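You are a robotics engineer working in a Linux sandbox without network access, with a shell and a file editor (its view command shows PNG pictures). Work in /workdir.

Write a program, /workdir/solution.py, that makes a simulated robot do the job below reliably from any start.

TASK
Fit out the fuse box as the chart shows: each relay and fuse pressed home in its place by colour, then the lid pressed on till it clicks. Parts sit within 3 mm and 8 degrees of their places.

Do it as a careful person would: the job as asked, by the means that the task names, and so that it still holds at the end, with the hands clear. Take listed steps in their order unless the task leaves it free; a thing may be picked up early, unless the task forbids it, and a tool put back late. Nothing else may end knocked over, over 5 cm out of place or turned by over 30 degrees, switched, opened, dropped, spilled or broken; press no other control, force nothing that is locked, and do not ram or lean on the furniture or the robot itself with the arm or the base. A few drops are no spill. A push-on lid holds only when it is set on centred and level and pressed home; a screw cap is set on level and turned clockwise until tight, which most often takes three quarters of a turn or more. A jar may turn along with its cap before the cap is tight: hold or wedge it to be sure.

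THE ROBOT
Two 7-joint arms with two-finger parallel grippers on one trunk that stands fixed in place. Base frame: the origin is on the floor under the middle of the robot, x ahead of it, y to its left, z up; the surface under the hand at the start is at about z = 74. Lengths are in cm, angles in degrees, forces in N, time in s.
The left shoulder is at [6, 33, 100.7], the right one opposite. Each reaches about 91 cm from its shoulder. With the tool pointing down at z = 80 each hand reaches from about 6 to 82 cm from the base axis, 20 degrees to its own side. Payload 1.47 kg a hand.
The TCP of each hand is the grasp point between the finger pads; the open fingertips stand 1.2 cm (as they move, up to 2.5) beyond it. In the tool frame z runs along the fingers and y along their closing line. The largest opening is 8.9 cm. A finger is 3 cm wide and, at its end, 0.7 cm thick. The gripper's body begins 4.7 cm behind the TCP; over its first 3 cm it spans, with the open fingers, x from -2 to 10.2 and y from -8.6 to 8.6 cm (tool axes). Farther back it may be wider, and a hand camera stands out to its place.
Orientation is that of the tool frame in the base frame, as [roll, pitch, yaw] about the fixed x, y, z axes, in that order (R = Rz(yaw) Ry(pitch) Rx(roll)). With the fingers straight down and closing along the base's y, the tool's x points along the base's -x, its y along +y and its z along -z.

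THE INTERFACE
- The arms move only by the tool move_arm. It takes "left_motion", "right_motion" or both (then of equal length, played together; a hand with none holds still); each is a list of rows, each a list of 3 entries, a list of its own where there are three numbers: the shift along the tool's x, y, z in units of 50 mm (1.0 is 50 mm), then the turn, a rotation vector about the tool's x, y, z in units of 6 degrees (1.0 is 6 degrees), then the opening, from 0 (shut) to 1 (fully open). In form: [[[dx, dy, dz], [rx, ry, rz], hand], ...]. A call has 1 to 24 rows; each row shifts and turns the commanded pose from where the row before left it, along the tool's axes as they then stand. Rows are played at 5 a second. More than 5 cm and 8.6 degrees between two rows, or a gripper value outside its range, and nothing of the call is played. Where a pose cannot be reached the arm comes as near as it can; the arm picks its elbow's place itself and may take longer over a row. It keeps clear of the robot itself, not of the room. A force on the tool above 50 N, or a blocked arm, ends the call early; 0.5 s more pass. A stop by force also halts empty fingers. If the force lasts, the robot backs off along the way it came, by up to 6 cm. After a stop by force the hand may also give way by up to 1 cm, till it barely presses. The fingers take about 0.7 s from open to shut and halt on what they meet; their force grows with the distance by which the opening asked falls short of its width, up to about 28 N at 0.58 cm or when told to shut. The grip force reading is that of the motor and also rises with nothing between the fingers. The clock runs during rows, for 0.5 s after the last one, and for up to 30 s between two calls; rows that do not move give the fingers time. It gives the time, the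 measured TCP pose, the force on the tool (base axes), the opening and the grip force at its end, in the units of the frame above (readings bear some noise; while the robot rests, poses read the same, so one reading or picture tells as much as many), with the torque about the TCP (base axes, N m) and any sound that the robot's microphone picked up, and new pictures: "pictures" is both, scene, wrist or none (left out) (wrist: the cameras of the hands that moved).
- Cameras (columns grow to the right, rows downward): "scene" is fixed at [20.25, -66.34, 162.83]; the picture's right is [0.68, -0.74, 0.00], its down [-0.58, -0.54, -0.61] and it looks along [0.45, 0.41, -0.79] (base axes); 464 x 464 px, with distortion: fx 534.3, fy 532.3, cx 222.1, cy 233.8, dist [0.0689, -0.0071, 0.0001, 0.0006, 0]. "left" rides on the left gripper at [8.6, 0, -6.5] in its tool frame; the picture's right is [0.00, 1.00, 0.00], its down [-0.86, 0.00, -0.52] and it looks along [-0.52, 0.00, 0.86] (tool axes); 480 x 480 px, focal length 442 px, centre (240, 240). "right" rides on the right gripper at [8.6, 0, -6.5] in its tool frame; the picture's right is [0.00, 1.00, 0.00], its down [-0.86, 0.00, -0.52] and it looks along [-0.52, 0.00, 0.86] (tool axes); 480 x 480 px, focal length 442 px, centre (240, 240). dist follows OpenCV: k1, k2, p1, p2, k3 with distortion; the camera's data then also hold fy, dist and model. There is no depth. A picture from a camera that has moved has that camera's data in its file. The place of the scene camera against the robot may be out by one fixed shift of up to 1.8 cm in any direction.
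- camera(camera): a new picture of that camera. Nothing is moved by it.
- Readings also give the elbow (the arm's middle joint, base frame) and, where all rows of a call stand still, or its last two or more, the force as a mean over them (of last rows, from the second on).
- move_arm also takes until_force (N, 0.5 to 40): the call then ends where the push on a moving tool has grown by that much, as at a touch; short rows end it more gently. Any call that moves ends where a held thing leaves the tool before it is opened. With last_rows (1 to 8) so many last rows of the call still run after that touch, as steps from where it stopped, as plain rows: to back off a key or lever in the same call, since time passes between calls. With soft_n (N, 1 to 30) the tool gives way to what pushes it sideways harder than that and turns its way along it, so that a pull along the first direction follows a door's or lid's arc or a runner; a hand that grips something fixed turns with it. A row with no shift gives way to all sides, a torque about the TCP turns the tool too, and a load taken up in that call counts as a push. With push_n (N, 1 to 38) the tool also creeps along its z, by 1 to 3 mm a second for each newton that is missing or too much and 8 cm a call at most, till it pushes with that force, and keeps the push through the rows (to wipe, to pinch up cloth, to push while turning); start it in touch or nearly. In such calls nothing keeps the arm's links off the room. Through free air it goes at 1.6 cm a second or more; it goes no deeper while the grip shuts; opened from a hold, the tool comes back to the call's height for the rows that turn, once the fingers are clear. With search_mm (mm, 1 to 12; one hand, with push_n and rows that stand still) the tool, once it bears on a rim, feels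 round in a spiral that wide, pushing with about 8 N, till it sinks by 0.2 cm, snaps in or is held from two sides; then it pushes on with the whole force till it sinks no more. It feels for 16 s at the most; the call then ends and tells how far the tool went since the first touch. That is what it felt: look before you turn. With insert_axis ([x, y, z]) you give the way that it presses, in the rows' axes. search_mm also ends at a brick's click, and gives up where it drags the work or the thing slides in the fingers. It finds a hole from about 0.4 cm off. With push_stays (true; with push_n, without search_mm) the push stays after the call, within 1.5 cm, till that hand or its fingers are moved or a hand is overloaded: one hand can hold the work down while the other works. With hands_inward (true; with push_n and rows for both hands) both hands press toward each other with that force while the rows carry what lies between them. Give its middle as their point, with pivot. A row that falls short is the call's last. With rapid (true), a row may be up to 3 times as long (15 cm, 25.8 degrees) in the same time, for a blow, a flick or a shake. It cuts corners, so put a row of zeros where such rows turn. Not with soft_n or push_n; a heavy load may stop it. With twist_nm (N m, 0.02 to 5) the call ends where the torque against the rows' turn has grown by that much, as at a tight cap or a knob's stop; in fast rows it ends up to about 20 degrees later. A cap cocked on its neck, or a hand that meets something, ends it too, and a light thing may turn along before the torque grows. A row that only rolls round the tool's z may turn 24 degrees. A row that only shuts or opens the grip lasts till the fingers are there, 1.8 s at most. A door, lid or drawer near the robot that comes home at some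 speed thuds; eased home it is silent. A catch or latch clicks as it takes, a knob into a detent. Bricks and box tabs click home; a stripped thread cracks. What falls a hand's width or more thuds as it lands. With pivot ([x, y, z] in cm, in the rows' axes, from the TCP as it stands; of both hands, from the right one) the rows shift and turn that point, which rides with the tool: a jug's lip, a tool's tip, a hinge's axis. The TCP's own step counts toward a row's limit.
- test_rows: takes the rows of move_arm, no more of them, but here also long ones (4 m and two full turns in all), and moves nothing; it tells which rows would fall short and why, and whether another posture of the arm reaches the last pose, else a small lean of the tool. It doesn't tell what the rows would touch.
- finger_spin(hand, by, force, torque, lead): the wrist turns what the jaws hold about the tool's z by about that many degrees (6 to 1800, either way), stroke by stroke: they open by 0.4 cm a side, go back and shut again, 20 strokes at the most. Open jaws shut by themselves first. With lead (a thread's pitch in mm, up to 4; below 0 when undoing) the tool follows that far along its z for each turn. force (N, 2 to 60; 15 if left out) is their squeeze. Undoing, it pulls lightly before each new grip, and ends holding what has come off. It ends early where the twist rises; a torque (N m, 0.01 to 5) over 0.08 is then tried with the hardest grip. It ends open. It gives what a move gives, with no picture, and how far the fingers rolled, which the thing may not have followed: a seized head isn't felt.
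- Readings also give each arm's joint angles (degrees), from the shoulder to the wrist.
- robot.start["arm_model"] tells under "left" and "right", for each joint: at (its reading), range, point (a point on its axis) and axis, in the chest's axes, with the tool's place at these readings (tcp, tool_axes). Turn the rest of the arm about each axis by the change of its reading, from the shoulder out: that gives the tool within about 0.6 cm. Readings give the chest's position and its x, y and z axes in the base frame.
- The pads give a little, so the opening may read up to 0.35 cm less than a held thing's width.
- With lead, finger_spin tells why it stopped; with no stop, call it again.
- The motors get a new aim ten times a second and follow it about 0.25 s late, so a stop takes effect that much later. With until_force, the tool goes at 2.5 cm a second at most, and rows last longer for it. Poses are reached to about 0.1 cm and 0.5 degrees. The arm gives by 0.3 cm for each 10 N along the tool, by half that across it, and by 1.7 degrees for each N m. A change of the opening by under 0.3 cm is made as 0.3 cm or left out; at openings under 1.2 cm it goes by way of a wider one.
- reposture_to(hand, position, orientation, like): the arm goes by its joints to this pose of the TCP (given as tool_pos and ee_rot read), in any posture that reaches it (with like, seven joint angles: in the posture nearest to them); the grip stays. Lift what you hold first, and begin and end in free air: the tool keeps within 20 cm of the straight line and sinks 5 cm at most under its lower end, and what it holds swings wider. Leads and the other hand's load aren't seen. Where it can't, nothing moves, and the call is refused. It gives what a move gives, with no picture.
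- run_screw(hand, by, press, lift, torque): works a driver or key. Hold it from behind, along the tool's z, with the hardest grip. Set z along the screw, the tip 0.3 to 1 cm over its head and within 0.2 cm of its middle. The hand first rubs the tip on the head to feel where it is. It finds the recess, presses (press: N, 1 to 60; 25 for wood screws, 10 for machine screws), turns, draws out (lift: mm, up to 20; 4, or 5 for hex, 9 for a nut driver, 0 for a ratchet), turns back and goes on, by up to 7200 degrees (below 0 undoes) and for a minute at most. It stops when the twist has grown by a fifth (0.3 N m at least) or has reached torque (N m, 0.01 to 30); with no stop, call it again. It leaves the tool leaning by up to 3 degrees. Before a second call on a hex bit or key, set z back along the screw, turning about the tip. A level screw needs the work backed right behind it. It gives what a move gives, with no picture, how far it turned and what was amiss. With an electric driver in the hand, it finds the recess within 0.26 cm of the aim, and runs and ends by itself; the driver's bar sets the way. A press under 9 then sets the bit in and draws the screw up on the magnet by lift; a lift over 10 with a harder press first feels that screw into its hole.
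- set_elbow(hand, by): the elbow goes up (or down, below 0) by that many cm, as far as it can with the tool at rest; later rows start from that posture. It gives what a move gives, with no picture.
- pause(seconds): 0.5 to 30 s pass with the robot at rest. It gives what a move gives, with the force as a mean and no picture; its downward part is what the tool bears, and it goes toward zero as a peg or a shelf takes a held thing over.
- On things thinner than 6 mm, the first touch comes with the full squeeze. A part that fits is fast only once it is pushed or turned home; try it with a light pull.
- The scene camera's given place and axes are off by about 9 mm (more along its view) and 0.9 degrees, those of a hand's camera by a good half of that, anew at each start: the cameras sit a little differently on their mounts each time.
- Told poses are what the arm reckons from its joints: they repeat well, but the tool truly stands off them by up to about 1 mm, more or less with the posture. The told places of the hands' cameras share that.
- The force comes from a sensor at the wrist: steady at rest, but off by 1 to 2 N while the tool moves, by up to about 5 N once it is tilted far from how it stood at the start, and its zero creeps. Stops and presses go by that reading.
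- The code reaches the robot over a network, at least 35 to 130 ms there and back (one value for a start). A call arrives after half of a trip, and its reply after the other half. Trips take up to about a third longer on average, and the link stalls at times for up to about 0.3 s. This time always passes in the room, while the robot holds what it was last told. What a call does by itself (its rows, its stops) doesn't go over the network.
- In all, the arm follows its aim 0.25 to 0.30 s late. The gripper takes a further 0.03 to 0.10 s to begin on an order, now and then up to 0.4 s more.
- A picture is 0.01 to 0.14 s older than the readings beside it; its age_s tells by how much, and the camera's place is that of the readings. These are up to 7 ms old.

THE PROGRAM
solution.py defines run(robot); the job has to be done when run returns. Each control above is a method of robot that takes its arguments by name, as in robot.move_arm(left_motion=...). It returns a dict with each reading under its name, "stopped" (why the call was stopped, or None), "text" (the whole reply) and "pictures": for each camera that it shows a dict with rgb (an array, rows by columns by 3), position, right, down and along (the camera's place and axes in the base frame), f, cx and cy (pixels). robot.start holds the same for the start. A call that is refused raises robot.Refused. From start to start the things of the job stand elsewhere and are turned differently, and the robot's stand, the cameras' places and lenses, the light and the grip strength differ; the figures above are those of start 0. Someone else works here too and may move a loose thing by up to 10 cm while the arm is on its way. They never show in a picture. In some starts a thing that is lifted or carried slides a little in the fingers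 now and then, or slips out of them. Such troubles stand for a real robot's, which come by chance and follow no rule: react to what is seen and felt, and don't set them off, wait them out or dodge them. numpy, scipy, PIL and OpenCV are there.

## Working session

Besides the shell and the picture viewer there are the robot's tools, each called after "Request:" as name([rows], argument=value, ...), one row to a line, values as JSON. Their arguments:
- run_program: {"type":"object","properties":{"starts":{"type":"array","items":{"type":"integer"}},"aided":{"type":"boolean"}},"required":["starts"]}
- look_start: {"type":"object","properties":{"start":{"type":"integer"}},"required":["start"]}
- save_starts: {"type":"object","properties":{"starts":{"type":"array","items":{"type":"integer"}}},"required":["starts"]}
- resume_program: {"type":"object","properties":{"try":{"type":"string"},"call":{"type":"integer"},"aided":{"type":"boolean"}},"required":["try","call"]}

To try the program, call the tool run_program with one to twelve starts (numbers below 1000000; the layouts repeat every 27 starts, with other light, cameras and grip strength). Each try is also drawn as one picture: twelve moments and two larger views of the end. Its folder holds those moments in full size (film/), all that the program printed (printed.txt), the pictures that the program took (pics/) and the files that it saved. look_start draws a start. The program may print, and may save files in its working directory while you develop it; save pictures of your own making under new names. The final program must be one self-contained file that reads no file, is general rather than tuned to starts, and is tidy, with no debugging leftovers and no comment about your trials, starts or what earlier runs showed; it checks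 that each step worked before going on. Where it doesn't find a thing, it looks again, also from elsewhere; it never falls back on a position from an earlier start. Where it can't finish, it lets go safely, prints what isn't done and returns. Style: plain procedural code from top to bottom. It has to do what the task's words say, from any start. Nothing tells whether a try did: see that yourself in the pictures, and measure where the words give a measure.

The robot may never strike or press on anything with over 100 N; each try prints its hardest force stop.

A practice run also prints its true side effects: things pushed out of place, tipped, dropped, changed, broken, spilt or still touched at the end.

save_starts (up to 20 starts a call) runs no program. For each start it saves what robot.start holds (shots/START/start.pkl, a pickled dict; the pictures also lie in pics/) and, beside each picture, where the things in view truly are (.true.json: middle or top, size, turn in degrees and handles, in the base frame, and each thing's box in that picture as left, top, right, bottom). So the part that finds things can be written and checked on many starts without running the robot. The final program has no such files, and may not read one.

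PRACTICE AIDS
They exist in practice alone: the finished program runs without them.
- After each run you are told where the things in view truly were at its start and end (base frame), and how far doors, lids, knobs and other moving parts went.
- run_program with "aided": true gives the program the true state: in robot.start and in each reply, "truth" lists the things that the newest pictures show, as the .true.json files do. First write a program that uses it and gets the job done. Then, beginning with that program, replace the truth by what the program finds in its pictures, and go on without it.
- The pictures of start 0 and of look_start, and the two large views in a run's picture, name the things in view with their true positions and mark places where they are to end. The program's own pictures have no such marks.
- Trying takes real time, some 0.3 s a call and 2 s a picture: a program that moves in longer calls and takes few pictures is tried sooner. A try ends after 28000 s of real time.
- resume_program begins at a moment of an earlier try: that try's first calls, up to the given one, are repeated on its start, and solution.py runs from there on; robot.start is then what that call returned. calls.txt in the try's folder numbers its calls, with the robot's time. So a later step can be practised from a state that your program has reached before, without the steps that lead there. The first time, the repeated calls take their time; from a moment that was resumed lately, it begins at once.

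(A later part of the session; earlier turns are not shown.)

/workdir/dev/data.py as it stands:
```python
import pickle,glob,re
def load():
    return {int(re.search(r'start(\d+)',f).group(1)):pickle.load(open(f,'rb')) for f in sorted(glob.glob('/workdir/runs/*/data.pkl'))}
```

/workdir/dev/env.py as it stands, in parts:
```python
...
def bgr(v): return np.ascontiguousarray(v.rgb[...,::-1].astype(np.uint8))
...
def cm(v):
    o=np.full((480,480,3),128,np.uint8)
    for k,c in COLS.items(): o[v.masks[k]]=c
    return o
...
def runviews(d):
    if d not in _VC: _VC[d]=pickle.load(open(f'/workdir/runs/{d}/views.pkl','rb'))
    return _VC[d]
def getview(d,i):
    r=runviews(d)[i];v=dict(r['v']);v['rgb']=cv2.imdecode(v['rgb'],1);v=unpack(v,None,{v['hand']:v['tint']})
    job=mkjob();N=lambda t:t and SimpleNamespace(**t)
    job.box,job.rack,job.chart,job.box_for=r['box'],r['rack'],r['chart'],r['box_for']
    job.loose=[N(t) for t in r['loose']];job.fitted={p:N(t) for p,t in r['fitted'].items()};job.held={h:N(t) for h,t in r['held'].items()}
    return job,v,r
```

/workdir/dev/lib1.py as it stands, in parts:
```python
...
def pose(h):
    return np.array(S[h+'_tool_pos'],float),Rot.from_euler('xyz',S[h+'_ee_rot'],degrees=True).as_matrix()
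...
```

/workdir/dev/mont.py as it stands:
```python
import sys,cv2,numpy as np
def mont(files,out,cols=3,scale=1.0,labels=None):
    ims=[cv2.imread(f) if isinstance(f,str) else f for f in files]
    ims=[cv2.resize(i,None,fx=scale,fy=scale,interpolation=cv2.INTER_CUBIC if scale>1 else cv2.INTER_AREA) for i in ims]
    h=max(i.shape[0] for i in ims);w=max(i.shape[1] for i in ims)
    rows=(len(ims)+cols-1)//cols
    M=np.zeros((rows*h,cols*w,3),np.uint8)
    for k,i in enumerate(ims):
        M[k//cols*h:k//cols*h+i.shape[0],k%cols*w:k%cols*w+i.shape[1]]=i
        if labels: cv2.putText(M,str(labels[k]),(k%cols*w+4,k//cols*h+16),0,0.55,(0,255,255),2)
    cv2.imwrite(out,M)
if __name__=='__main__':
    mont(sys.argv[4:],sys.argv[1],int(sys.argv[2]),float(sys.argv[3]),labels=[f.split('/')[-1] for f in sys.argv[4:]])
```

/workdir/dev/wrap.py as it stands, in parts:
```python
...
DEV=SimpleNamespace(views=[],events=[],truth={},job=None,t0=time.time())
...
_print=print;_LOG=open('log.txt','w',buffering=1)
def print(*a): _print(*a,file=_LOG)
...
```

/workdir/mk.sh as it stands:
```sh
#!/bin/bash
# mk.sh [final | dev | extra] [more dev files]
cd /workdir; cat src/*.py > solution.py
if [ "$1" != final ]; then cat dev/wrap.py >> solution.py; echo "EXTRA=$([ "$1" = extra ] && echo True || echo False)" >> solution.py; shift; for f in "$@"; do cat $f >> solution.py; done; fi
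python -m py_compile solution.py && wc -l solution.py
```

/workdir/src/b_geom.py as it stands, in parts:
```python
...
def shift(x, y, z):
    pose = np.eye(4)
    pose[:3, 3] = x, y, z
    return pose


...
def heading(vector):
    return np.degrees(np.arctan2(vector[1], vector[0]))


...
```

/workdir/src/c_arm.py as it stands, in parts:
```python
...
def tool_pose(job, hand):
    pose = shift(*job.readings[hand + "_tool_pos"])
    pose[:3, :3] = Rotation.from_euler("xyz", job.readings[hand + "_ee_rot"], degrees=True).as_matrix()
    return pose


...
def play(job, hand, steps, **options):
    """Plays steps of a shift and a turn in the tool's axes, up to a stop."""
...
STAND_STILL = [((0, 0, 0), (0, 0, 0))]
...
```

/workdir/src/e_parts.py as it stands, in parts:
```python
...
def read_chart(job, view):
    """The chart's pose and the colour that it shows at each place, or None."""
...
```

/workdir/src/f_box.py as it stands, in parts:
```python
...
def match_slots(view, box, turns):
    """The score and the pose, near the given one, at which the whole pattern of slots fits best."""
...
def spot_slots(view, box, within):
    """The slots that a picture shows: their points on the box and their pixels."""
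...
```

```bash
cd /workdir && cat dev/wrap.py dev/lg.py dev/env.py dev/sv.py dev/sub.py
```

```text
# ================================================================ dev wrapper
import pickle,time,traceback
np.set_printoptions(precision=2,suppress=True,linewidth=200)
DEV=SimpleNamespace(views=[],events=[],truth={},job=None,t0=time.time())
def _wrap(name):
    def deco(f):
        orig=globals()[name];globals()[name]=lambda *a,**k:f(orig,*a,**k)
    return deco
def _log(*a): print(f"[{DEV.job.readings['t']:.0f} c{DEV.calls}]",*a)
DEV.calls=0
@_wrap('new_job')
def _(o,robot):
    DEV.job=o(robot);return DEV.job
@_wrap('command')
def _(o,job,control,**k):
    DEV.calls+=1
    try: r=o(job,control,**k)
    except Setback:
        _log('refused',control,*([k['hand'],joint_angles(job,k['hand']).round(),np.round(k['like']),tool_pose(job,k['hand'])[:3,3].round(),np.round(k['position'])] if 'like' in k else []));raise
    f=max(length(r.get(h+'_force',0)) for h in OTHER)
    if r.get('stopped') or r.get('heard') or f>9:
        _log('   ',control,{a:b for a,b in k.items() if a in('push_n','until_force','search_mm')},str(r.get('stopped'))[:70],'| heard',r.get('heard'),'F',round(f),[v for a,v in r.items() if 'since' in a])
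    return r
def _state(job): return dict(box=job.box,rack=job.rack,chart=job.chart,loose=[dict(vars(t)) for t in job.loose],fitted={p:dict(vars(t)) for p,t in job.fitted.items()},held={h:t and dict(vars(t)) for h,t in job.held.items()},box_for=dict(job.box_for))
@_wrap('take_picture')
def _(o,job,hand):
    v=o(job,hand)
    DEV.views.append(dict(v={**{k:getattr(v,k) for k in('hand','told','pose','focal','middle','tool','opening','tint')},'rgb':cv2.imencode('.png',v.rgb.astype(np.uint8))[1]},truth=job.readings.get('truth'),call=DEV.calls,t=job.readings['t'],where=[f.name for f in traceback.extract_stack() if f.name not in('_','<lambda>')][-5:],**_state(job)))
    return v
def _true(job,thing,pose):
    T=[t for t in job.readings.get('truth') or [] if t['name'].endswith(thing.kind) and (thing.kind=='lid' or t['name'].startswith(thing.colour))]
    if not T: return ''
    c=apply(pose,np.mean(bounds(thing.shape),0));t=min(T,key=lambda t:length(c-t['centre']))
    return f"true-est {t['centre']-c} tilt {t['tilt']} yaw {wrap(t['yaw']-90-heading(pose[:,0])) if pose[2,2]>.9 else wrap(t['yaw']-180-heading(pose[:,2])):.0f}"
@_wrap('next_step')
def _(o,job,thing,place):
    t=time.process_time();p,a=o(job,thing,place)
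    _log(place,thing.colour,thing.rest,spot_of(thing),_true(job,thing,thing.pose),'->',a.__name__,p.hand,f'cost {p.cost:.1f} tilt {np.degrees(np.arcsin(p.grasp[2,0])):.0f} open {p.opening:.1f} cpu {time.process_time()-t:.0f} v{len(DEV.views)-1} k{DEV.events[-1][0]}')
    return p,a
@_wrap('close_on')
def _(o,job,hand,thing,*a):
    try: o(job,hand,thing,*a)
    finally: _log('    closed',hand,width(job,hand),job.readings[hand+'_gripper_force'],job.readings[hand+'_force'])
    if EXTRA: take_picture(job,hand)
@_wrap('carry')
def _(o,job,hand,*a):
    o(job,hand,*a)
    if EXTRA:
        take_picture(job,hand);t=job.held[hand];_log('    carried',width(job,hand),_true(job,t,tool_pose(job,hand)@t.in_hand),f'v{len(DEV.views)-1}')
@_wrap('push_down')
def _(o,job,hand,*a,**k):
    r=o(job,hand,*a,**k);t=job.held[hand]
    if t: _log('    pushed',apply(inverse(job.box_for[hand])@tool_pose(job,hand),t.in_hand[:3,3]),width(job,hand),job.readings[hand+'_force'])
    return r
@_wrap('press_with_fingertips')
def _(o,job,*a):
    r=o(job,*a);_log('    tips',round(r,2),job.clicked);return r
def _check(o,job,*a):
    DEV.events.append((DEV.calls,pickle.dumps({k:v for k,v in vars(job).items() if k not in('robot','readings')})));return o(job,*a)
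_wrap('locate_part')(_check);_wrap('locate_lid')(_check)
def _resume(robot,d,call):
    job=SimpleNamespace(**pickle.loads(dict(pickle.load(open(f'/workdir/runs/{d}/jobs.pkl','rb')))[call]),robot=robot,readings=dict(robot.start))
    DEV.job=job;DEV.calls=call;return job
@_wrap('get_ready')
def _(o,job):
    o(job);_log('box',*[job.box_for[h][:3,3] for h in OTHER],'rack',job.rack[:3,3]-job.box[:3,3],''.join(c[:3] for c in job.colours.values())=='blagrewhibrooragrebluyelgrebluyelredora',len(job.loose),sorted(t.colour[:4] for t in job.loose))
_print=print;_LOG=open('log.txt','w',buffering=1)
def print(*a): _print(*a,file=_LOG)
@_wrap('run')
def _(o,robot):
    try: o(robot)
    except Exception as e:
        print(traceback.format_exc());_print('CRASH',repr(e),traceback.extract_tb(e.__traceback__)[-1])
    pickle.dump(DEV.events,open('jobs.pkl','wb'));pickle.dump(DEV.views,open('views.pkl','wb'))
    _print('fitted',len(DEV.job.fitted),'real',round(time.time()-DEV.t0),'cpu',round(time.process_time()))
import sys,re,glob
import numpy as np
def odd(l):
    if 'closed' in l or re.search(r"until_force.: [34]|tips .* True|True 15|it sank.*F [0-9] ",l): return False
    if 'pushed' in l: return float(re.search(r'pushed \[(.*?)\]',l).group(1).split()[2])>.65 and 'lid' not in last
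    if 'push_n' in l: return 'heard None' in l or 'limit' in l
    m=re.search(r'true-est \[(.*?)\]',l)
    if m: return np.abs(np.array(m.group(1).split(),float)).max()>.22
    return '->' not in l and 'carried' not in l
for d in sys.argv[1:]:
  for f in sorted(glob.glob(f'/workdir/runs/{d}/log.txt')):
    print('==',f.split('/')[-2]);last=None;seen={}
    for l in open(f):
        l=l.rstrip()
        if '->' in l: last=l
        if odd(l):
            seen[l]=seen.get(l,0)+1
            if seen[l]>2: continue
            for x in ([last] if last and last!=l else [])+[l]:
                print(re.sub(r' +',' ',re.sub(r'stopped in row \d+ \(\w+ hand\): (.{0,22}).*?\|',r'\1|',x.replace('move_arm ','').replace("'",'')))[:170])
            last=None
import sys,glob,pickle,json,os
sys.path.insert(0,'/workdir/dev')
from mont import mont
from data import load
for f in sorted(glob.glob('/workdir/src/*.py')): exec(compile(open(f).read(),f,'exec'))
np.set_printoptions(precision=2,suppress=True,linewidth=180)
def unpack(v,mount=None,tint=None):
    v=SimpleNamespace(**v);v.rgb=v.rgb.astype(np.float32)
    if mount is not None: v.pose=v.told@mount[v.hand]
    v.scale=pixels_per_cm(v,on_level(v,v.middle,76))
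    develop(v,tint.get(v.hand) if tint else None)
    if tint is not None: tint.setdefault(v.hand,v.tint)
    return v
def bgr(v): return np.ascontiguousarray(v.rgb[...,::-1].astype(np.uint8))
def shotview(i,h):
    s=pickle.load(open(f'/workdir/shots/{i}/start.pkl','rb'));p=s['pictures'][h]
    return unpack(dict(hand=h,rgb=p['rgb'],told=told_camera(p),pose=told_camera(p),focal=p['f'],middle=np.array([239.5,239.5]),tool=tool_pose(SimpleNamespace(readings=s),h),opening=8.9)),json.load(open(f'/workdir/shots/{i}/pics/000_{h}.true.json'))['things']
COLS={'wood':(80,110,140),'green':(0,255,0),'plate':(128,64,0),'blue':(255,0,0),'purple':(255,0,160),'red':(0,0,255),'rust':(0,128,255),'yellow':(0,255,255),'pale':(255,255,255),'dark':(0,0,0)}
def cm(v):
    o=np.full((480,480,3),128,np.uint8)
    for k,c in COLS.items(): o[v.masks[k]]=c
    return o
def crop(img,px,r,size=180):
    return cv2.resize(cv2.getRectSubPix(img,(2*r,2*r),tuple(map(float,px))),(size,size),interpolation=cv2.INTER_NEAREST)
def mkjob(): return SimpleNamespace(table=74.,box=None,rack=None,chart=None,loose=[],fitted={})
def draw(v,parts,img=None):
    img=bgr(v) if img is None else img
    for p in parts:
        for sh,c in ((BODY[p.kind],(0,255,0)),(BELOW[p.kind],(255,0,255))):
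            cv2.drawContours(img,cv2.findContours(silhouette(v,p.pose,sh).astype(np.uint8),cv2.RETR_EXTERNAL,1)[0],-1,c,1)
    return img
def setup(d):
    job=mkjob();TI={};T={t['name']:t for t in d['truth']}
    V=[unpack(v,d['mount'],TI) for v in d['survey']]
    job.box=d['box'];job.rack=d['box']@shift(-6.5,28.5,-2.7)
    c=T['fuse chart'];job.chart=shift(*c['centre'][:2],74)@about_z(c['yaw']+90)@shift(-10.1,0,0)@about_y(-60.5)
    job.loose=[new_thing('lid','lid',find_lid(job,V),'upright')]
    return job,TI,V
_VC={}
def runviews(d):
    if d not in _VC: _VC[d]=pickle.load(open(f'/workdir/runs/{d}/views.pkl','rb'))
    return _VC[d]
def getview(d,i):
    r=runviews(d)[i];v=dict(r['v']);v['rgb']=cv2.imdecode(v['rgb'],1);v=unpack(v,None,{v['hand']:v['tint']})
    job=mkjob();N=lambda t:t and SimpleNamespace(**t)
    job.box,job.rack,job.chart,job.box_for=r['box'],r['rack'],r['chart'],r['box_for']
    job.loose=[N(t) for t in r['loose']];job.fitted={p:N(t) for p,t in r['fitted'].items()};job.held={h:N(t) for h,t in r['held'].items()}
    return job,v,r
# sv.py scale cols run:idx,idx ...   (parts drawn where the picture was a look)
from env import *
I=[];L=[]
for a in sys.argv[3:]:
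    d,ix=a.split(':')
    for i in map(int,ix.split(',')):
        job,v,r=getview(d,i);h=job.held[v.hand]
        if h: h.pose=v.tool@h.in_hand;P=[h]
        else: P=find_parts(job,v);print(d,i,r['where'][-4:-2],[(p.colour,p.kind[0],p.rest,round(float(p.share),2),spot_of(p)) for p in P])
        I.append(draw(v,P));L.append(f'{d[-7:]}:{i}')
mont(I,'/workdir/v/a.png',int(sys.argv[2]),float(sys.argv[1]),L)
def sub(f,a,b):
    f='/workdir/'+f;s=open(f).read(); assert s.count(a)==1,(f,a,s.count(a)); open(f,'w').write(s.replace(a,b))
def between(f,a,b,new):
    f='/workdir/'+f;s=open(f).read();i=s.index(a);j=s.index(b,i) if b else len(s);open(f,'w').write(s[:i]+new+s[j:])
```

```bash
cd /workdir && sed -i "s/and 'lid' not in last/and 'lid' not in (last or '')/" dev/lg.py && ls runs | tail -12 && python dev/lg.py '014_*'
```

```text
011_start0
011_start16
012_start0
013_start0
014_start1
014_start2
014_start25
014_start3
014_start5
014_start6
014_start7
014_start9
== 014_start1
the right camera does not see the boxs slots
== 014_start2
[194 c124] R2 grey flat [81.54 20.23 75.4 ] true-est [0.04 0.13 0. ] tilt 90 yaw -0 -> set_down left cost 5.9 tilt 50 open 4.6 cpu 1 v30 k120
[214 c136] carried 2.8 true-est [-0. 0.07 -0.34] tilt 1 yaw 0 v32
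[292 c184] R3 white upright [44.97 0.04 76.43] true-est [ 0.03 -0.04 0.05] tilt 0 yaw -1 -> fit_in right cost 1.3 tilt -0 open 4.0 cpu 0 v39 k180
[332 c198] {push_n: 30, search_mm: 4} None | heard None F 17 [[0.04, 0.02, -0.3]]
[352 c211] R4 brown flat [72.93 15.21 75.4 ] true-est [-0.03 0.02 0. ] tilt 90 yaw -0 -> set_down right cost 7.0 tilt 50 open 4.9 cpu 1 v42 k207
R4: the right hand has no proper grip on the brown relay
[374 c222] R4 brown flat [72.9 15.22 75.4 ] true-est [0.01 0.01 0. ] tilt 90 yaw -0 -> set_down right cost 7.2 tilt 55 open 4.9 cpu 1 v43 k218
R4: the right hand has no proper grip on the brown relay
[398 c234] R4 brown flat [72.91 15.31 75.4 ] true-est [-0.02 0.02 0. ] tilt 90 yaw 0 -> set_down right cost 7.3 tilt 55 open 4.6 cpu 1 v44 k230
[416 c246] carried 3.04 true-est [-0.34 0.07 -0.09] tilt 13 yaw 0 v46
[561 c337] F6 orange flat [ 43.58 -15.57 74.41] true-est [0.01 0.03 0.03] tilt 87 yaw -0 -> hand_over left cost 3.9 tilt 0 open 4.1 cpu 0 v62 k334
[576 c346] refused reposture_to left [ 54. 39. -1. 88. 0. 52. 116.] [ 15. 9. 12. 140. 77. 36. -131.] [ 43. -17. 81.] [42. 5. 82.]
[577 c348] refused reposture_to left [ 54. 36. -1. 87. 0. 57. 116.] [ 19. 3. 8. 141. 71. 39. -122.] [ 43. -17. 85.] [42. 5. 86.]
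[761 c455] F2 blue flat [57.43 -4.33 74.41] true-est [ 0.06 -0.05 0.23] tilt 95 yaw -180 -> set_down left cost 1.4 tilt 0 open 4.1 cpu 2 v79 k451
== 014_start25
[313 c182] R2 grey upright [46.96 0.05 76.43] true-est [ 0.04 -0.05 0.05] tilt 0 yaw 0 -> fit_in right cost 0.7 tilt 10 open 4.0 cpu 0 v39 k178
[355 c205] {push_n: 38} the force on the tool | heard snap F 7 []
[361 c210] R3 white flat [ 85.26 -13.65 75.4 ] true-est [0.01 0.07 0. ] tilt 90 yaw -0 -> set_down right cost 4.6 tilt 25 open 4.9 cpu 6 v42 k207
R3: the right hand has no proper grip on the white relay
[380 c219] R3 white flat [ 85.24 -13.62 75.4 ] true-est [0.03 0.13 0. ] tilt 90 yaw 0 -> set_down right cost 4.7 tilt 30 open 4.6 cpu 6 v43 k216
[399 c228] carried 2.79 true-est [-0.42 -0.08 -0.05] tilt 90 yaw -66 v45
[413 c236] R3 white flat [46.54 0.07 75.4 ] true-est [ 0.01 -0.15 0. ] tilt 90 yaw -0 -> set_down left cost 5.4 tilt -30 open 4.0 cpu 4 v46 k232
R3: a pose is out of the left hands reach
[478 c275] R3 white upright [47.09 -0.02 76.43] true-est [ 0.01 -0.08 0.05] tilt 0 yaw 0 -> fit_in right cost 0.6 tilt 5 open 4.0 cpu 0 v52 k271
[524 c297] {push_n: 38} the force on the tool | heard snap F 0 []
[535 c303] R4 brown flat [86. 1.96 75.4 ] true-est [-0.06 -0.12 0. ] tilt 90 yaw 0 -> set_down right cost 7.5 tilt 55 open 4.9 cpu 1 v55 k299
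R4: the right hand has no proper grip on the brown relay
[558 c315] R4 brown flat [85.91 2.09 75.4 ] true-est [ 0.02 -0.14 0. ] tilt 90 yaw 0 -> set_down right cost 8.4 tilt 55 open 4.9 cpu 1 v56 k311
R4: the right hand has no proper grip on the brown relay
[626 c349] R4 brown flat [85.61 2.67 75.4 ] true-est [-0.01 -0.11 0. ] tilt 90 yaw 0 -> set_down right cost 7.6 tilt 50 open 4.9 cpu 1 v59 k345
[649 c362] carried 3.12 true-est [-0.12 0.38 -0.25] tilt 16 yaw 0 v61
[662 c370] R4 brown upright [47.03 1.04 76.43] true-est [-0.03 -0.14 0.05] tilt 0 yaw 0 -> fit_in right cost 2.3 tilt 5 open 4.0 cpu 0 v62 k366
[684 c381] carried 2.79 true-est [ 0.15 0.1 -0.26] tilt 0 yaw 0 v64
[693 c386] pushed [ 4.09 -7.48 0.67] 2.79 [-0.3, -0.1, 2.7]
[701 c387] pushed [ 4.02 -7.5 0.67] 2.79 [2.1, -0.1, 0.1]
R4: the brown relay did not go into its place
[709 c392] carried 2.79 true-est [ 0.11 0.18 -0.23] tilt 2 yaw 0 v65
[721 c400] R4 brown upright [47.25 0.41 76.43] true-est [-0.05 -0.11 0.05] tilt 0 yaw -0 -> fit_in right cost 0.6 tilt 5 open 4.0 cpu 0 v66 k396
[743 c414] carried 2.79 true-est [-0.25 0.08 -0.24] tilt 0 yaw 0 v68
[936 c516] F1 green flat [52.18 -9.33 74.41] true-est [0.04 0.05 0.03] tilt 87 yaw 0 -> hand_over left cost 3.9 tilt -0 open 4.1 cpu 0 v81 k513
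[972 c537] carried 0.87 true-est [0.13 0.09 0.32] tilt 1 yaw 0 v85
[986 c545] F2 blue flat [ 69.38 -10.54 74.41] true-est [-0.01 0.06 0.43] tilt 80 yaw -54 -> set_down right cost 4.6 tilt 10 open 3.5 cpu 3 v86 k541
[1004 c553] carried 3.0 true-est [-0.11 0.02 0.38] tilt 80 yaw -57 v88
[1066 c592] F3 yellow flat [ 61.66 -10.48 74.41] true-est [0.02 0.13 0.03] tilt 87 yaw 0 -> set_down right cost 0.6 tilt -0 open 4.1 cpu 2 v94 k588
[1079 c600] carried 2.91 true-est [-0.11 0.05 -0.39] tilt 84 yaw 2 v96
[1246 c705] lid black upright [ 75.6 -63.85 79.3 ] true-est [-0. 0.05 -0. ] tilt 0 yaw -180 -> fit_in right cost 2.0 tilt 15 open 8.2 cpu 0 v113 k702
[1259 c714] carried 7.2 true-est [-0.05 0.24 -0.02] tilt 0 yaw -180 v115
[1268 c718] pushed [ 0.16 -0.03 2.86] 7.2 [-3.0, -1.0, 34.2]
[1270 c719] pushed [ 0.14 -0.03 2.87] 7.2 [0.9, 0.9, 4.6]
== 014_start3
the right camera does not see the boxs slots
== 014_start5
[110 c84] box [ 68.03 -25.02 78.43] [ 68.02 -25.06 78.44] rack [-6.5 28.49 -2.73] True 16 [blac, blac, blue, blue, brow, gree, gree, grey, grey, oran, oran, purp, red, wh
[826 c500] F5 orange flat [ 59.07 -13.19 74.41] true-est [0. 0.08 0.43] tilt 83 yaw 64 -> set_down left cost 5.1 tilt 10 open 4.7 cpu 5 v86 k496
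F5: the left hand has no proper grip on the orange fuse
[852 c513] F5 orange flat [ 58.69 -12.64 74.41] true-est [0.04 0.02 0.33] tilt 85 yaw 69 -> set_down left cost 4.5 tilt 0 open 4.7 cpu 5 v87 k509
[874 c523] carried 3.43 true-est [ 0.02 -0.04 0.31] tilt 85 yaw 69 v89
== 014_start6
[258 c152] R3 white flat [75.44 7.65 75.4 ] true-est [0. 0.12 0. ] tilt 90 yaw -0 -> set_down left cost 6.0 tilt 50 open 4.6 cpu 5 v33 k148
[282 c165] carried 2.81 true-est [-0.05 0.23 -0.33] tilt 0 yaw 0 v35
[370 c215] R4 brown flat [47.08 0.06 75.4 ] true-est [-0.04 -0.01 0. ] tilt 90 yaw -0 -> set_down right cost 4.6 tilt -35 open 4.0 cpu 3 v42 k211
R4: the right hand has no proper grip on the brown relay
[818 c476] F5 orange upright [63.75 25.62 76.78] true-est [ 0.05 0.08 -0.05] tilt 0 yaw 0 -> fit_in left cost 1.5 tilt 20 open 2.1 cpu 0 v83 k473
[832 c487] carried 0.88 true-est [ 0.06 0.17 -0.3 ] tilt 0 yaw 0 v85
== 014_start7
[174 c108] R1 black upright [ 47.08 -18.02 76.43] true-est [0.02 0.02 0.05] tilt 0 yaw 0 -> fit_in right cost 0.6 tilt 0 open 4.0 cpu 0 v27 k104
[212 c126] {push_n: 38} the force on the tool | heard snap F 5 []
[222 c132] R2 grey upright [68.24 22.85 76.43] true-est [0.06 0.05 0.05] tilt 0 yaw 1 -> fit_in left cost 0.9 tilt 10 open 4.0 cpu 0 v30 k128
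[261 c154] {push_n: 38} the force on the tool | heard snap F 0 []
[683 c382] F8 blue flat [60.57 3.8 74.86] true-est [0.07 0.02 0.17] tilt 87 yaw 1 -> set_down right cost 2.1 tilt -0 open 3.5 cpu 2 v68 k378
[695 c386] {until_force: 6} the force on the tool | heard None F 1 []
F8: the right hand touched something on its way
[702 c391] F8 blue flat [60.57 3.82 74.86] true-est [ 0.07 -0.01 0.17] tilt 87 yaw 0 -> set_down right cost 3.1 tilt -0 open 3.5 cpu 2 v69 k387
[713 c394] {until_force: 6} the force on the tool | heard None F 2 []
F8: the right hand touched something on its way
== 014_start9
[427 c255] R4 brown upright [ 47.06 -18.04 76.43] true-est [0.04 0.04 0.05] tilt 0 yaw -1 -> fit_in right cost 0.9 tilt 0 open 4.0 cpu 0 v48 k252
[473 c276] {push_n: 38} the force on the tool | heard snap F 1 []
[698 c410] F1 green flat [41.82 11.69 74.41] true-est [0.12 0.07 0.03] tilt 87 yaw 0 -> hand_over left cost 3.3 tilt 0 open 4.1 cpu 0 v72 k406
[712 c418] refused reposture_to left [ 30. 6. 3. 140. -0. 34. 79.] [ 15. 9. 12. 140. 77. 36. -131.] [41. 11. 81.] [42. 5. 82.]
[713 c420] refused reposture_to left [ 30. 0. 3. 138. 0. 41. 79.] [ 19. 3. 8. 141. 71. 39. -123.] [41. 11. 85.] [42. 5. 86.]
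[827 c488] F4 red upright [58.75 18.48 76.78] true-est [ 0.05 0.02 -0.05] tilt 0 yaw -0 -> fit_in left cost 0.7 tilt 5 open 2.1 cpu 0 v85 k484
[841 c498] carried 0.87 true-est [-0.06 0.13 -0.23] tilt 2 yaw -0 v87
```

```bash
cd /workdir/dev && cat > q1.py <<'E'
from env import *
I=[];L=[]
for d in ('014_start1','014_start3'):
    R=runviews(d)
    for i in range(len(R)):
        job,v,r=getview(d,i)
        T={t['name']:t for t in r['truth'] or []}
        b=T.get('fuse box')
        print(d,i,r['where'][-4:-1],job.box if job.box is None else (job.box[:3,3],heading(job.box[:,0])),b and (b['centre'],b['yaw']))
        if i>=8:
            s,p=match_slots(v,job.box,(-1,0,1));print('   ',s,p[:3,3],len(spot_slots(v,p,.36)[0]))
        if i in (8,9,11,13): I.append(bgr(v));L.append(f'{d}:{i}')
mont(I,'/workdir/v/a.png',4,0.8,L)
E
python q1.py
```

```text
014_start1 0 ['get_ready', 'overview', 'look_at'] None None
014_start1 1 ['get_ready', 'overview', 'look_at'] None None
014_start1 2 ['get_ready', 'overview', 'look_at'] None None
014_start1 3 ['get_ready', 'overview', 'look_at'] None None
014_start1 4 ['get_ready', 'overview', 'look_at'] None None
014_start1 5 ['get_ready', 'overview', 'look_at'] None None
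014_start1 6 ['get_ready', 'overview', 'look_at'] None None
014_start1 7 ['get_ready', 'locate_chart', 'look_at'] (array([ 64. , -20. ,  78.4]), np.float64(-3.0000000000000004)) None
014_start1 8 ['run', 'get_ready', 'look_at'] (array([ 64. , -20. ,  78.4]), np.float64(-3.0000000000000004)) None
    0.38834742 [ 63.67 -20.1   78.4 ] 25
014_start1 9 ['run', 'get_ready', 'calibrate'] (array([ 63.66, -20.08,  78.4 ]), np.float64(-1.0000000000000007)) None
    0.24443541 [ 63.29 -20.76  78.4 ] 11
014_start1 10 ['run', 'get_ready', 'calibrate'] (array([ 63.66, -20.08,  78.4 ]), np.float64(-1.0000000000000007)) None
    0.36828515 [ 62.72 -20.37  78.4 ] 25
014_start1 11 ['run', 'get_ready', 'calibrate'] (array([ 63.66, -20.08,  78.4 ]), np.float64(-1.0000000000000007)) None
    0.23621543 [ 64.02 -20.38  78.4 ] 9
014_start1 12 ['run', 'get_ready', 'calibrate'] (array([ 63.66, -20.08,  78.4 ]), np.float64(-1.0000000000000007)) None
    0.28986228 [ 63.81 -20.    78.4 ] 17
014_start1 13 ['run', 'get_ready', 'calibrate'] (array([ 63.66, -20.08,  78.4 ]), np.float64(-1.0000000000000007)) None
    0.23419297 [ 64.03 -19.13  78.4 ] 8
014_start1 14 ['run', 'get_ready', 'calibrate'] (array([ 63.66, -20.08,  78.4 ]), np.float64(-1.0000000000000007)) None
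    0.2281856 [ 63.25 -18.76  78.4 ] 9
014_start1 15 ['run', 'get_ready', 'calibrate'] (array([ 63.66, -20.08,  78.4 ]), np.float64(-1.0000000000000007)) None
    0.3356301 [ 62.73 -19.94  78.4 ] 18
014_start3 0 ['get_ready', 'overview', 'look_at'] None None
014_start3 1 ['get_ready', 'overview', 'look_at'] None None
014_start3 2 ['get_ready', 'overview', 'look_at'] None None
014_start3 3 ['get_ready', 'overview', 'look_at'] None None
014_start3 4 ['get_ready', 'overview', 'look_at'] None None
014_start3 5 ['get_ready', 'overview', 'look_at'] None None
014_start3 6 ['get_ready', 'overview', 'look_at'] None None
014_start3 7 ['get_ready', 'locate_chart', 'look_at'] (array([ 67.5, -15. ,  78.4]), np.float64(3.0000000000000004)) None
014_start3 8 ['get_ready', 'locate_chart', 'look_at'] (array([ 67.5, -15. ,  78.4]), np.float64(3.0000000000000004)) None
    0.38577515 [ 67.42 -15.02  78.4 ] 4
014_start3 9 ['get_ready', 'locate_chart', 'look_at'] (array([ 67.5, -15. ,  78.4]), np.float64(3.0000000000000004)) None
    0.2340248 [ 68.51 -14.79  78.4 ] 1
014_start3 10 ['run', 'get_ready', 'look_at'] (array([ 67.5, -15. ,  78.4]), np.float64(3.0000000000000004)) None
    0.30596274 [ 67.99 -14.92  78.4 ] 21
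014_start3 11 ['run', 'get_ready', 'calibrate'] (array([ 67.94, -14.96,  78.4 ]), np.float64(-3.8276862143654976e-18)) None
    0.24098532 [ 68.34 -14.61  78.4 ] 6
014_start3 12 ['run', 'get_ready', 'calibrate'] (array([ 67.94, -14.96,  78.4 ]), np.float64(-3.8276862143654976e-18)) None
    0.24117634 [ 68.39 -14.72  78.4 ] 8
014_start3 13 ['run', 'get_ready', 'calibrate'] (array([ 67.94, -14.96,  78.4 ]), np.float64(-3.8276862143654976e-18)) None
    0.23460332 [ 68.29 -14.76  78.4 ] 8
014_start3 14 ['run', 'get_ready', 'calibrate'] (array([ 67.94, -14.96,  78.4 ]), np.float64(-3.8276862143654976e-18)) None
    0.2542147 [ 68.21 -14.56  78.4 ] 10
014_start3 15 ['run', 'get_ready', 'calibrate'] (array([ 67.94, -14.96,  78.4 ]), np.float64(-3.8276862143654976e-18)) None
    0.24420471 [ 68.24 -14.82  78.4 ] 11
014_start3 16 ['run', 'get_ready', 'calibrate'] (array([ 67.94, -14.96,  78.4 ]), np.float64(-3.8276862143654976e-18)) None
    0.27258754 [ 68.3  -14.75  78.4 ] 12
014_start3 17 ['run', 'get_ready', 'calibrate'] (array([ 67.94, -14.96,  78.4 ]), np.float64(-3.8276862143654976e-18)) None
    0.25548795 [ 68.41 -14.69  78.4 ] 7
```

View /workdir/v/a.png

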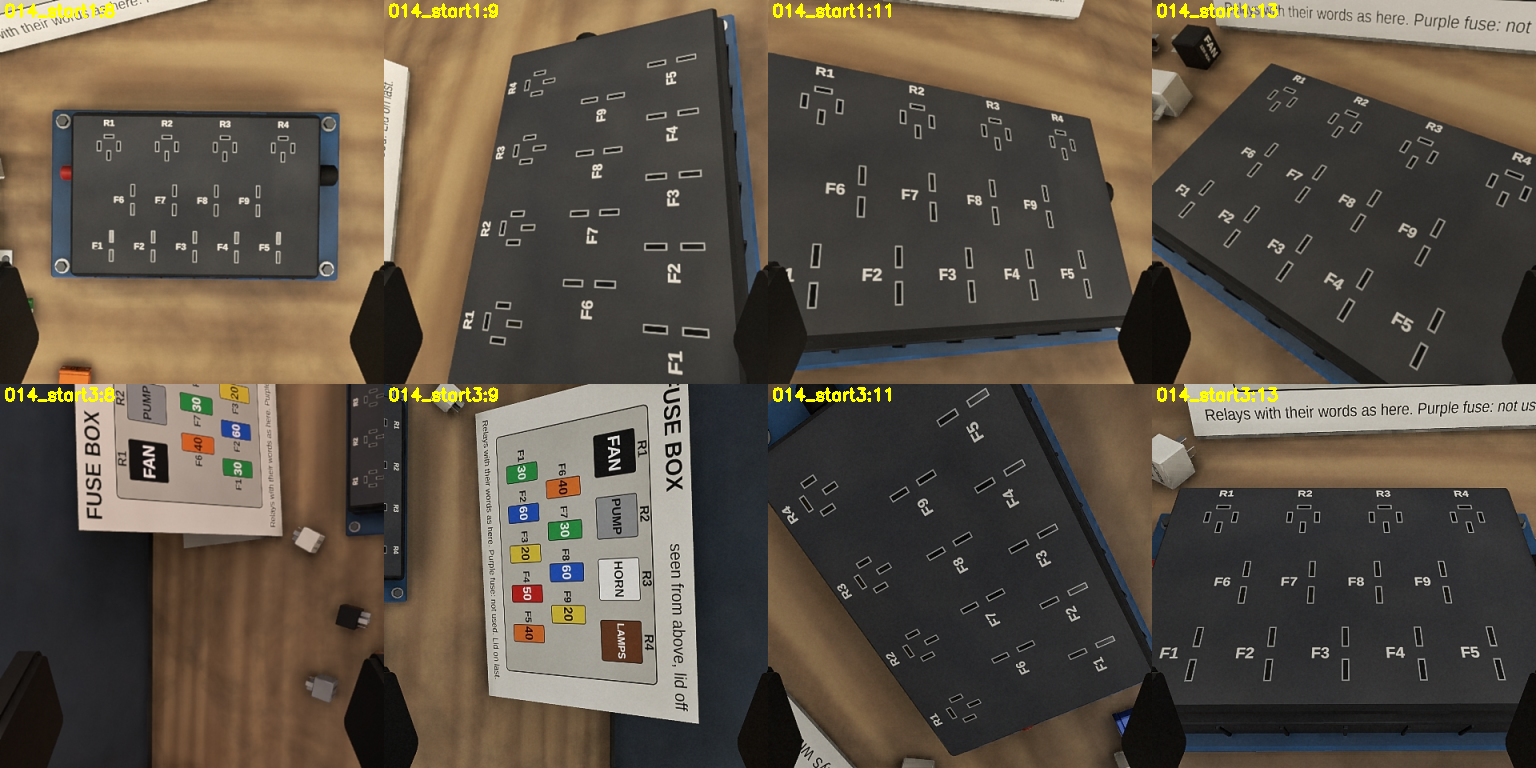

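```bash
cd /workdir/dev && cat > q2.py <<'E'
from env import *
import time
for d,ix in (('014_start1',range(8,16)),('014_start3',range(10,18))):
    for i in ix:
        job,v,r=getview(d,i);o=[]
        t=time.time()
        for dz in (-2,-1.5,-1,-.5,0,.5,1,1.5,2):
            s,p=match_slots(v,shift(*dz*v.pose[:3,2])@job.box,(-1,0,1));o.append(f'{s:.2f}/{len(spot_slots(v,p,.36)[0])}')
        print(d,i,*o,round(time.time()-t,1))
job,v,r=getview('014_start3',7);print(read_chart(job,v))
mont([bgr(v),cm(v)],'/workdir/v/a.png',2,1,['',''])
E
python q2.py
```

```text
014_start1 8 0.56/34 0.60/34 0.57/34 0.49/33 0.39/25 0.30/20 0.24/9 0.21/8 0.20/8 1.6
014_start1 9 0.63/34 0.69/34 0.49/34 0.34/19 0.24/11 0.20/7 0.18/6 0.17/5 0.15/2 1.5
014_start1 10 0.45/29 0.63/31 0.67/32 0.51/32 0.37/25 0.29/11 0.24/10 0.19/7 0.17/5 1.6
014_start1 11 0.65/34 0.66/34 0.47/33 0.33/18 0.24/9 0.20/8 0.18/7 0.17/3 0.15/1 1.5
014_start1 12 0.49/34 0.68/34 0.64/34 0.44/34 0.29/17 0.24/8 0.23/7 0.19/7 0.18/6 1.6
014_start1 13 0.68/31 0.59/31 0.41/32 0.28/15 0.23/8 0.21/7 0.19/7 0.17/2 0.15/1 1.5
014_start1 14 0.69/31 0.61/32 0.42/30 0.29/17 0.23/9 0.20/7 0.17/6 0.15/2 0.12/1 1.5
014_start1 15 0.45/33 0.65/34 0.68/34 0.49/34 0.34/18 0.24/10 0.20/7 0.18/7 0.17/5 1.6
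014_start3 10 0.48/34 0.49/34 0.46/32 0.39/24 0.31/21 0.24/15 0.22/8 0.19/7 0.17/3 1.4
014_start3 11 0.62/33 0.65/33 0.46/33 0.31/15 0.24/6 0.22/7 0.20/1 0.17/1 0.15/1 1.6
014_start3 12 0.55/34 0.66/34 0.47/34 0.33/18 0.24/8 0.20/3 0.18/2 0.16/0 0.15/0 1.6
014_start3 13 0.56/34 0.63/34 0.46/34 0.31/20 0.23/8 0.21/8 0.19/5 0.16/1 0.14/1 1.6
014_start3 14 0.62/34 0.65/34 0.48/34 0.32/17 0.25/10 0.23/7 0.20/7 0.18/6 0.17/4 1.6
014_start3 15 0.59/34 0.63/34 0.47/34 0.32/23 0.24/11 0.20/5 0.18/4 0.15/1 0.13/1 1.4
014_start3 16 0.56/33 0.67/34 0.52/34 0.36/24 0.27/12 0.24/8 0.21/7 0.17/1 0.15/1 1.6
014_start3 17 0.62/33 0.65/33 0.47/33 0.32/17 0.26/7 0.22/9 0.20/1 0.17/1 0.15/1 1.5
None
```

View /workdir/v/a.png

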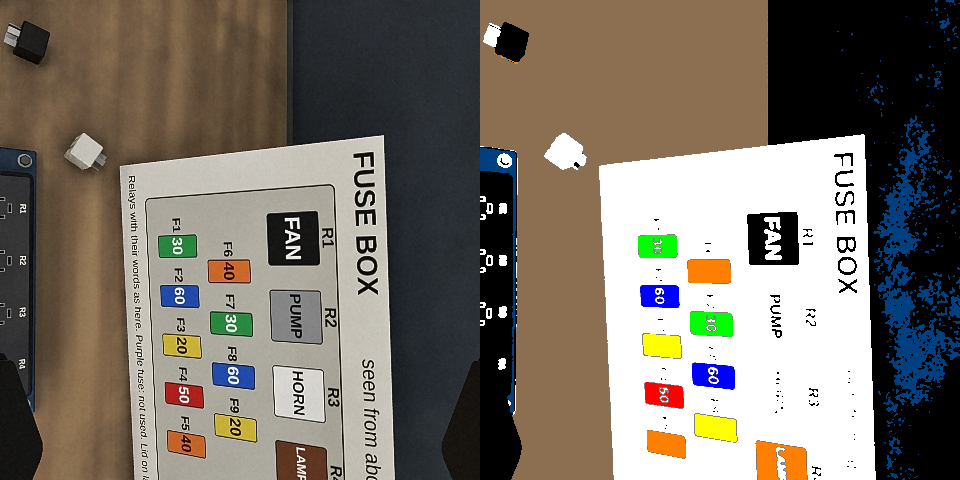

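```bash
cd /workdir && grep -n -B8 -A4 "push_n': 38} stopped" runs/014_start25/log.txt | cut -c1-200; sed -n 196,208p runs/014_start25/calls.txt | cut -c1-260; cat dev/x1.py; grep -h "tips" runs/014*/log.txt | cut -c1-60 | tr '\n' ';'
```

```text
18-[294 c168]     closed left 2.79 28.0 [-0.2, 0.0, 0.2]
19-[301 c174]     carried 2.79 true-est [ 0.06 -0.01  0.08] tilt 0 yaw 0 v38
20-[313 c182] R2 grey upright [46.96  0.05 76.43] true-est [ 0.04 -0.05  0.05] tilt 0 yaw 0 -> fit_in right cost 0.7 tilt 10 open 4.0 cpu 0 v39 k178
21-[326 c189]     closed right 2.79 27.9 [0.1, 0.3, -0.2]
22-[332 c195]     carried 2.79 true-est [-0.04  0.08 -0.17] tilt 1 yaw 0 v41
23-[344 c198]     move_arm {'push_n': 30, 'search_mm': 4} stopped in row 10 (right hand): it sank and bears again, or is held fr | heard None F 0 [[-0.26, -0.1, -0.34]]
24-[344 c198]     pushed [4.13 2.48 0.45] 2.79 [0.2, 0.3, 0.2]
25-[353 c204]     move_arm {'until_force': 4} stopped in row 7 (right hand): the force on the tool changed by as muc | heard None F 0 []
26:[355 c205]     move_arm {'push_n': 38} stopped in row 10 (right hand): the force on the tool passed its limit | heard snap F 7 []
27-[359 c207]     tips 0.07 True
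28-[361 c210] R3 white flat [ 85.26 -13.65  75.4 ] true-est [0.01 0.07 0.  ] tilt 90 yaw -0 -> set_down right cost 4.6 tilt 25 open 4.9 cpu 6 v42 k207
29-[374 c214]     closed right 3.69 28.0 [0.3, 0.0, 0.1]
30-R3: the right hand has no proper grip on the white relay
--
39-[459 c261]     closed left 2.79 28.5 [-0.1, -0.3, 0.7]
40-[467 c267]     carried 2.79 true-est [ 0.05 -0.04  0.04] tilt 0 yaw 0 v51
41-[478 c275] R3 white upright [47.09 -0.02 76.43] true-est [ 0.01 -0.08  0.05] tilt 0 yaw 0 -> fit_in right cost 0.6 tilt 5 open 4.0 cpu 0 v52 k271
42-[491 c281]     closed right 2.85 28.3 [-0.1, -0.1, 0.3]
43-[499 c287]     carried 2.79 true-est [-0.03  0.04  0.02] tilt 1 yaw 0 v54
44-[512 c290]     move_arm {'push_n': 30, 'search_mm': 4} stopped in row 10 (right hand): it sank and bears again, or is held fr | heard None F 2 [[-0.22, -0.07, -0.35]]
45-[512 c290]     pushed [ 4.18 -2.46  0.42] 2.79 [1.4, 0.6, -0.2]
46-[522 c296]     move_arm {'until_force': 4} stopped in row 8 (right hand): the force on the tool changed by as muc | heard None F 1 []
47:[524 c297]     move_arm {'push_n': 38} stopped in row 8 (right hand): the force on the tool passed its limit  | heard snap F 0 []
48-[527 c299]     tips 0.03 True
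49-[535 c303] R4 brown flat [86.    1.96 75.4 ] true-est [-0.06 -0.12  0.  ] tilt 90 yaw 0 -> set_down right cost 7.5 tilt 55 open 4.9 cpu 1 v55 k299
50-[548 c309]     closed right 3.69 28.2 [0.5, -0.1, 0.0]
51-R4: the right hand has no proper grip on the brown relay
196 335.1 s move_arm
197 336.1 s move_arm
198 343.7 s move_arm
199 344.9 s move_arm
200 346.7 s move_arm
201 348.2 s move_arm
202 349.6 s move_arm
203 350.8 s move_arm
204 352.9 s move_arm
205 355.3 s move_arm
206 357.1 s move_arm
207 359.0 s move_arm
208 360.4 s reposture_to
def run(robot):
    job=new_job(robot);get_ready(job);h='right';S=lambda t:show(job,h,'lid',t)
    lid=locate_lid(job);plan=plan_fitting(job,lid,'lid');pick(job,plan)
    end=plan.goal@inverse(lid.in_hand);_print('end',end[:3,3])
    carry(job,h,raised(plan.goal,5))
    for off in ((.6,0),(.35,0),(0,.25),(0,0)):
        creep_to(job,h,shift(*off,1.8)@end)
        glide(job,h,shift(*off,-.5)@end,.15,until_force=4);S(off)
        if any(off): rise(job,h,1.5)
    for f in (10,20,30,38):
        r=play(job,h,STAND_STILL*10,push_n=f,soft_n=4);S((f,r.get('heard'),r['stopped']))
    r=play(job,h,STAND_STILL*6,push_n=1,soft_n=2);S('eased')
    let_go(job,h);S('open');set_opening(job,h,0)
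    glide(job,h,raised(tool_pose(job,h),.6),.08,until_force=6);S('pull')
    let_go(job,h);rise(job,h,4);S('done')
[346 c207]     tips 0.0 True;[359 c207]     tips 0.07 True;[527 c299]     tips 0.03 True;[779 c429]     tips -0.07 True;[182 c110]     tips 0.12 True;[473 c275]     tips -0.01 True;[216 c128]     tips 0.06 True;[265 c156]     tips 0.09 True;[439 c245]     tips 0.05 True;[577 c319]     tips 0.04 True;[387 c230]     tips 0.01 True;[477 c278]     tips 0.03 True;
```

```bash
cd /workdir && cat > dev/x2.py <<'E'
def run(robot):
    job=SimpleNamespace(robot=robot,readings=dict(robot.start),opening={'right':0},clicked=False,held={'right':None});DEV.job=job;h='right'
    _print({k:v for k,v in robot.start.items() if k.startswith('right')})
    for f in (8,12,16,20,24,28,31,34,36,38,38):
        r=play(job,h,STAND_STILL*5,push_n=f,soft_n=4,insert_axis=(-tool_pose(job,h)[2,:3]).tolist())
        _print(f,r['t'],r['right_tool_pos'],r['right_force'],r.get('heard'),r['stopped'])
        if job.clicked: break
    _print(r['text'])
E
./mk.sh dev dev/x2.py
```

```text
1540 solution.py
```

Request:
resume_program(try="014_start25", call=204)

```text
start 25: the program ran to its end; ended at 364 s after 7 calls; force stops 0; side effects: fb relay2 is still touched; picture: runs/015_start25/film.png
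truly, at the start (base frame, cm): green fuse middle [64.2, 3.5, 76.1], turned 90.0 degrees; blue fuse middle [68.8, -0.1, 76.1], turned 90.0 degrees; yellow fuse middle [64.2, 10.7, 76.1], turned 90.0 degrees; red fuse middle [68.8, 3.5, 76.1], turned 90.0 degrees; orange fuse middle [57.5, -19.6, 74.4], turned -145.0 degrees; orange fuse middle [68.8, 10.7, 76.1], turned 90.0 degrees; green fuse middle [52.1, -9.9, 74.4], turned -101.0 degrees; blue fuse middle [68.8, -10.2, 74.8], turned 99.0 degrees; yellow fuse middle [62.3, -10.2, 74.4], turned 14.0 degrees; black relay middle [79.7, -1.7, 75.4], turned -132.0 degrees; grey relay middle [75.4, 15.6, 75.4], turned 128.0 degrees; white relay middle [85.8, -13.8, 75.4], turned -23.0 degrees; brown relay middle [86.1, 2.4, 75.4], turned 74.0 degrees; fuse box lid middle [75.6, -63.8, 77.1], turned -128.0 degrees
truly, at the end (base frame, cm): green fuse middle [64.2, 3.5, 76.1], turned 90.0 degrees; blue fuse middle [68.8, -0.1, 76.1], turned 90.0 degrees; yellow fuse middle [64.2, 10.7, 76.1], turned 90.0 degrees; red fuse middle [68.8, 3.5, 76.1], turned 90.0 degrees; orange fuse middle [68.8, 10.7, 76.1], turned 90.0 degrees; green fuse middle [52.1, -9.9, 74.4], turned -101.0 degrees; blue fuse middle [68.8, -10.2, 74.8], turned 99.0 degrees; yellow fuse middle [62.3, -10.2, 74.4], turned 14.0 degrees; black relay middle [77.2, -17.5, 79.2], turned 90.0 degrees; grey relay middle [77.2, -22.5, 79.2], turned 90.0 degrees; white relay middle [85.8, -13.8, 75.4], turned -23.0 degrees; brown relay middle [86.1, 2.4, 75.4], turned 74.0 degrees; fuse box lid middle [75.6, -63.8, 77.1], turned -128.0 degrees; fuse chart middle [102.9, -20.0, 87.3], turned -84.0 degrees; purple fuse middle [68.8, 7.1, 76.1], turned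 90.0 degrees
{'right_tool_pos': [77.87, -22.65, 84.18], 'right_ee_rot': [-178.8, -12.9, -0.5], 'right_force': [0.4, 0.0, 0.3], 'right_ft_torque': [-0.01, 0.02, 0.0], 'right_width': 0.0, 'right_gripper_force': 23.2, 'right_joint angles': [8.5, 49.8, -0.2, 67.8, -0.9, 49.4, 9.3], 'right_elbow': [31.49, -29.2, 115.61], "right joints allow a turn about the tool's z of": [180.0, -200.0]}
8 354.5 [77.99, -22.66, 84.18] [-1.3, 0.0, 7.4] None None
12 356.1 [78.07, -22.62, 84.18] [-2.4, -1.0, 12.4] None None
16 357.8 [78.08, -22.61, 84.18] [-2.8, -0.7, 15.4] None None
20 359.4 [78.12, -22.6, 84.17] [-2.9, -0.2, 19.2] None None
24 361.0 [78.12, -22.58, 84.16] [-3.3, -0.7, 22.8] None None
28 362.6 [78.12, -22.55, 84.09] [-2.6, -0.3, 26.8] None None
31 364.3 [78.01, -22.58, 83.66] [-2.6, -0.2, 26.5] snap None
t: 364.3
left_tool_pos: [39.94, 42.03, 99.01]
left_ee_rot: [-180.0, 0.1, 0.1]
left_force: [0.0, 0.0, 0.1]
left_mean force: [0.04, -0.09, 0.09]
left_ft_torque: [0.0, 0.0, 0.0]
left_width: 4.41
left_gripper_force: 0.1
left_joint angles: [-15.9, -23.7, 0.9, 136.2, 0.4, 67.7, -15.1]
left_elbow: [-0.71, 31.02, 129.61]
right_tool_pos: [78.01, -22.58, 83.66]
right_ee_rot: [-178.8, -11.7, -0.4]
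right_force: [-2.6, -0.2, 26.5]
right_mean force: [-3.75, -0.2, 28.2]
right_ft_torque: [-0.03, 0.35, 0.01]
right_width: 0.0
right_gripper_force: 22.9
right_joint angles: [8.3, 51.8, 0.0, 64.9, -0.7, 51.5, 9.0]
right_elbow: [31.99, -29.2, 114.72]
right joints allow a turn about the tool's z of: [180.0, -200.0]
chest position: [-0.08, 0.04, 100.69]
chest axes: [[1.0, 0.0, 0.0007], [0.0, 1.0, -0.0002], [-0.0007, 0.0002, 1.0]]
heard: snap
```

```bash
cd /workdir && grep -A5 "c215\] R4" runs/014_start6/log.txt | cut -c1-170; grep -A9 "c391\] F8" runs/014_start7/log.txt | cut -c1-170; head -1 runs/014_start7/log.txt | cut -c1-100; grep -h carried runs/014_start{2,5,6,7,9,25}/log.txt | wc -l; cd dev; python sv.py 0.8 3 014_start7:68 014_start5:86 014_start25:86
```

```text
[370 c215] R4 brown flat [47.08  0.06 75.4 ] true-est [-0.04 -0.01  0.  ] tilt 90 yaw -0 -> set_down right cost 4.6 tilt -35 open 4.0 cpu 3 v42 k211
[383 c221]     closed right 0.0 21.9 [1.2, -1.6, -0.2]
R4: the right hand has no proper grip on the brown relay
[397 c231] R4 brown flat [50.94 -4.78 75.4 ] true-est [-0.01  0.02  0.  ] tilt 90 yaw -0 -> set_down left cost 4.3 tilt 50 open 4.0 cpu 1 v44 k223
[410 c237]     closed left 2.81 28.3 [-1.5, 0.8, 0.0]
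[417 c243]     carried 2.81 true-est [ 0.04  0.06 -0.08] tilt 1 yaw -0 v46
[702 c391] F8 blue flat [60.57  3.82 74.86] true-est [ 0.07 -0.01  0.17] tilt 87 yaw 0 -> set_down right cost 3.1 tilt -0 open 3.5 cpu 2 v69 k387
[713 c394]     move_arm {'until_force': 6} stopped in row 9 (right hand): the force on the tool changed by as muc | heard None F 2 []
F8: the right hand touched something on its way
[722 c399] F8 blue flat [60.57  3.81 74.86] true-est [ 0.07 -0.01  0.17] tilt 87 yaw 1 -> set_down right cost 3.6 tilt -0 open 4.0 cpu 2 v70 k395
[739 c407]     closed right 3.11 27.9 [0.4, -0.3, 0.4]
[745 c413]     carried 3.11 true-est [-0.09 -0.1   0.17] tilt 87 yaw -12 v72
[758 c420] F8 blue flat [ 46.88 -17.98  74.41] true-est [-0.02 -0.    0.03] tilt 87 yaw 0 -> hand_over left cost 3.9 tilt -0 open 4.1 cpu 0 v73 k417
[773 c428]     closed left 2.91 28.1 [0.1, -0.5, 0.0]
[778 c432]     carried 2.91 true-est [0.07 0.01 0.04] tilt 45 yaw -0 v75
[785 c436]     closed right 0.87 27.9 [0.7, 0.6, 0.4]
[118 c81] box [ 63.02 -10.    78.45] [63.03 -9.94 78.44] rack [-6.51 28.49 -2.75] True 15 ['blac', '
157
014_start7 68 ['locate_part', 'look_closely'] [('blue', 'f', 'flat', 1.0, array([60.57,  3.8 , 74.86]))]
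014_start5 86 ['locate_part', 'look_closely'] [('orange', 'f', 'flat', 0.87, array([ 59.07, -13.19,  74.41]))]
014_start25 86 ['locate_part', 'look_closely'] [('blue', 'f', 'flat', 0.96, array([ 69.38, -10.54,  74.41]))]
```

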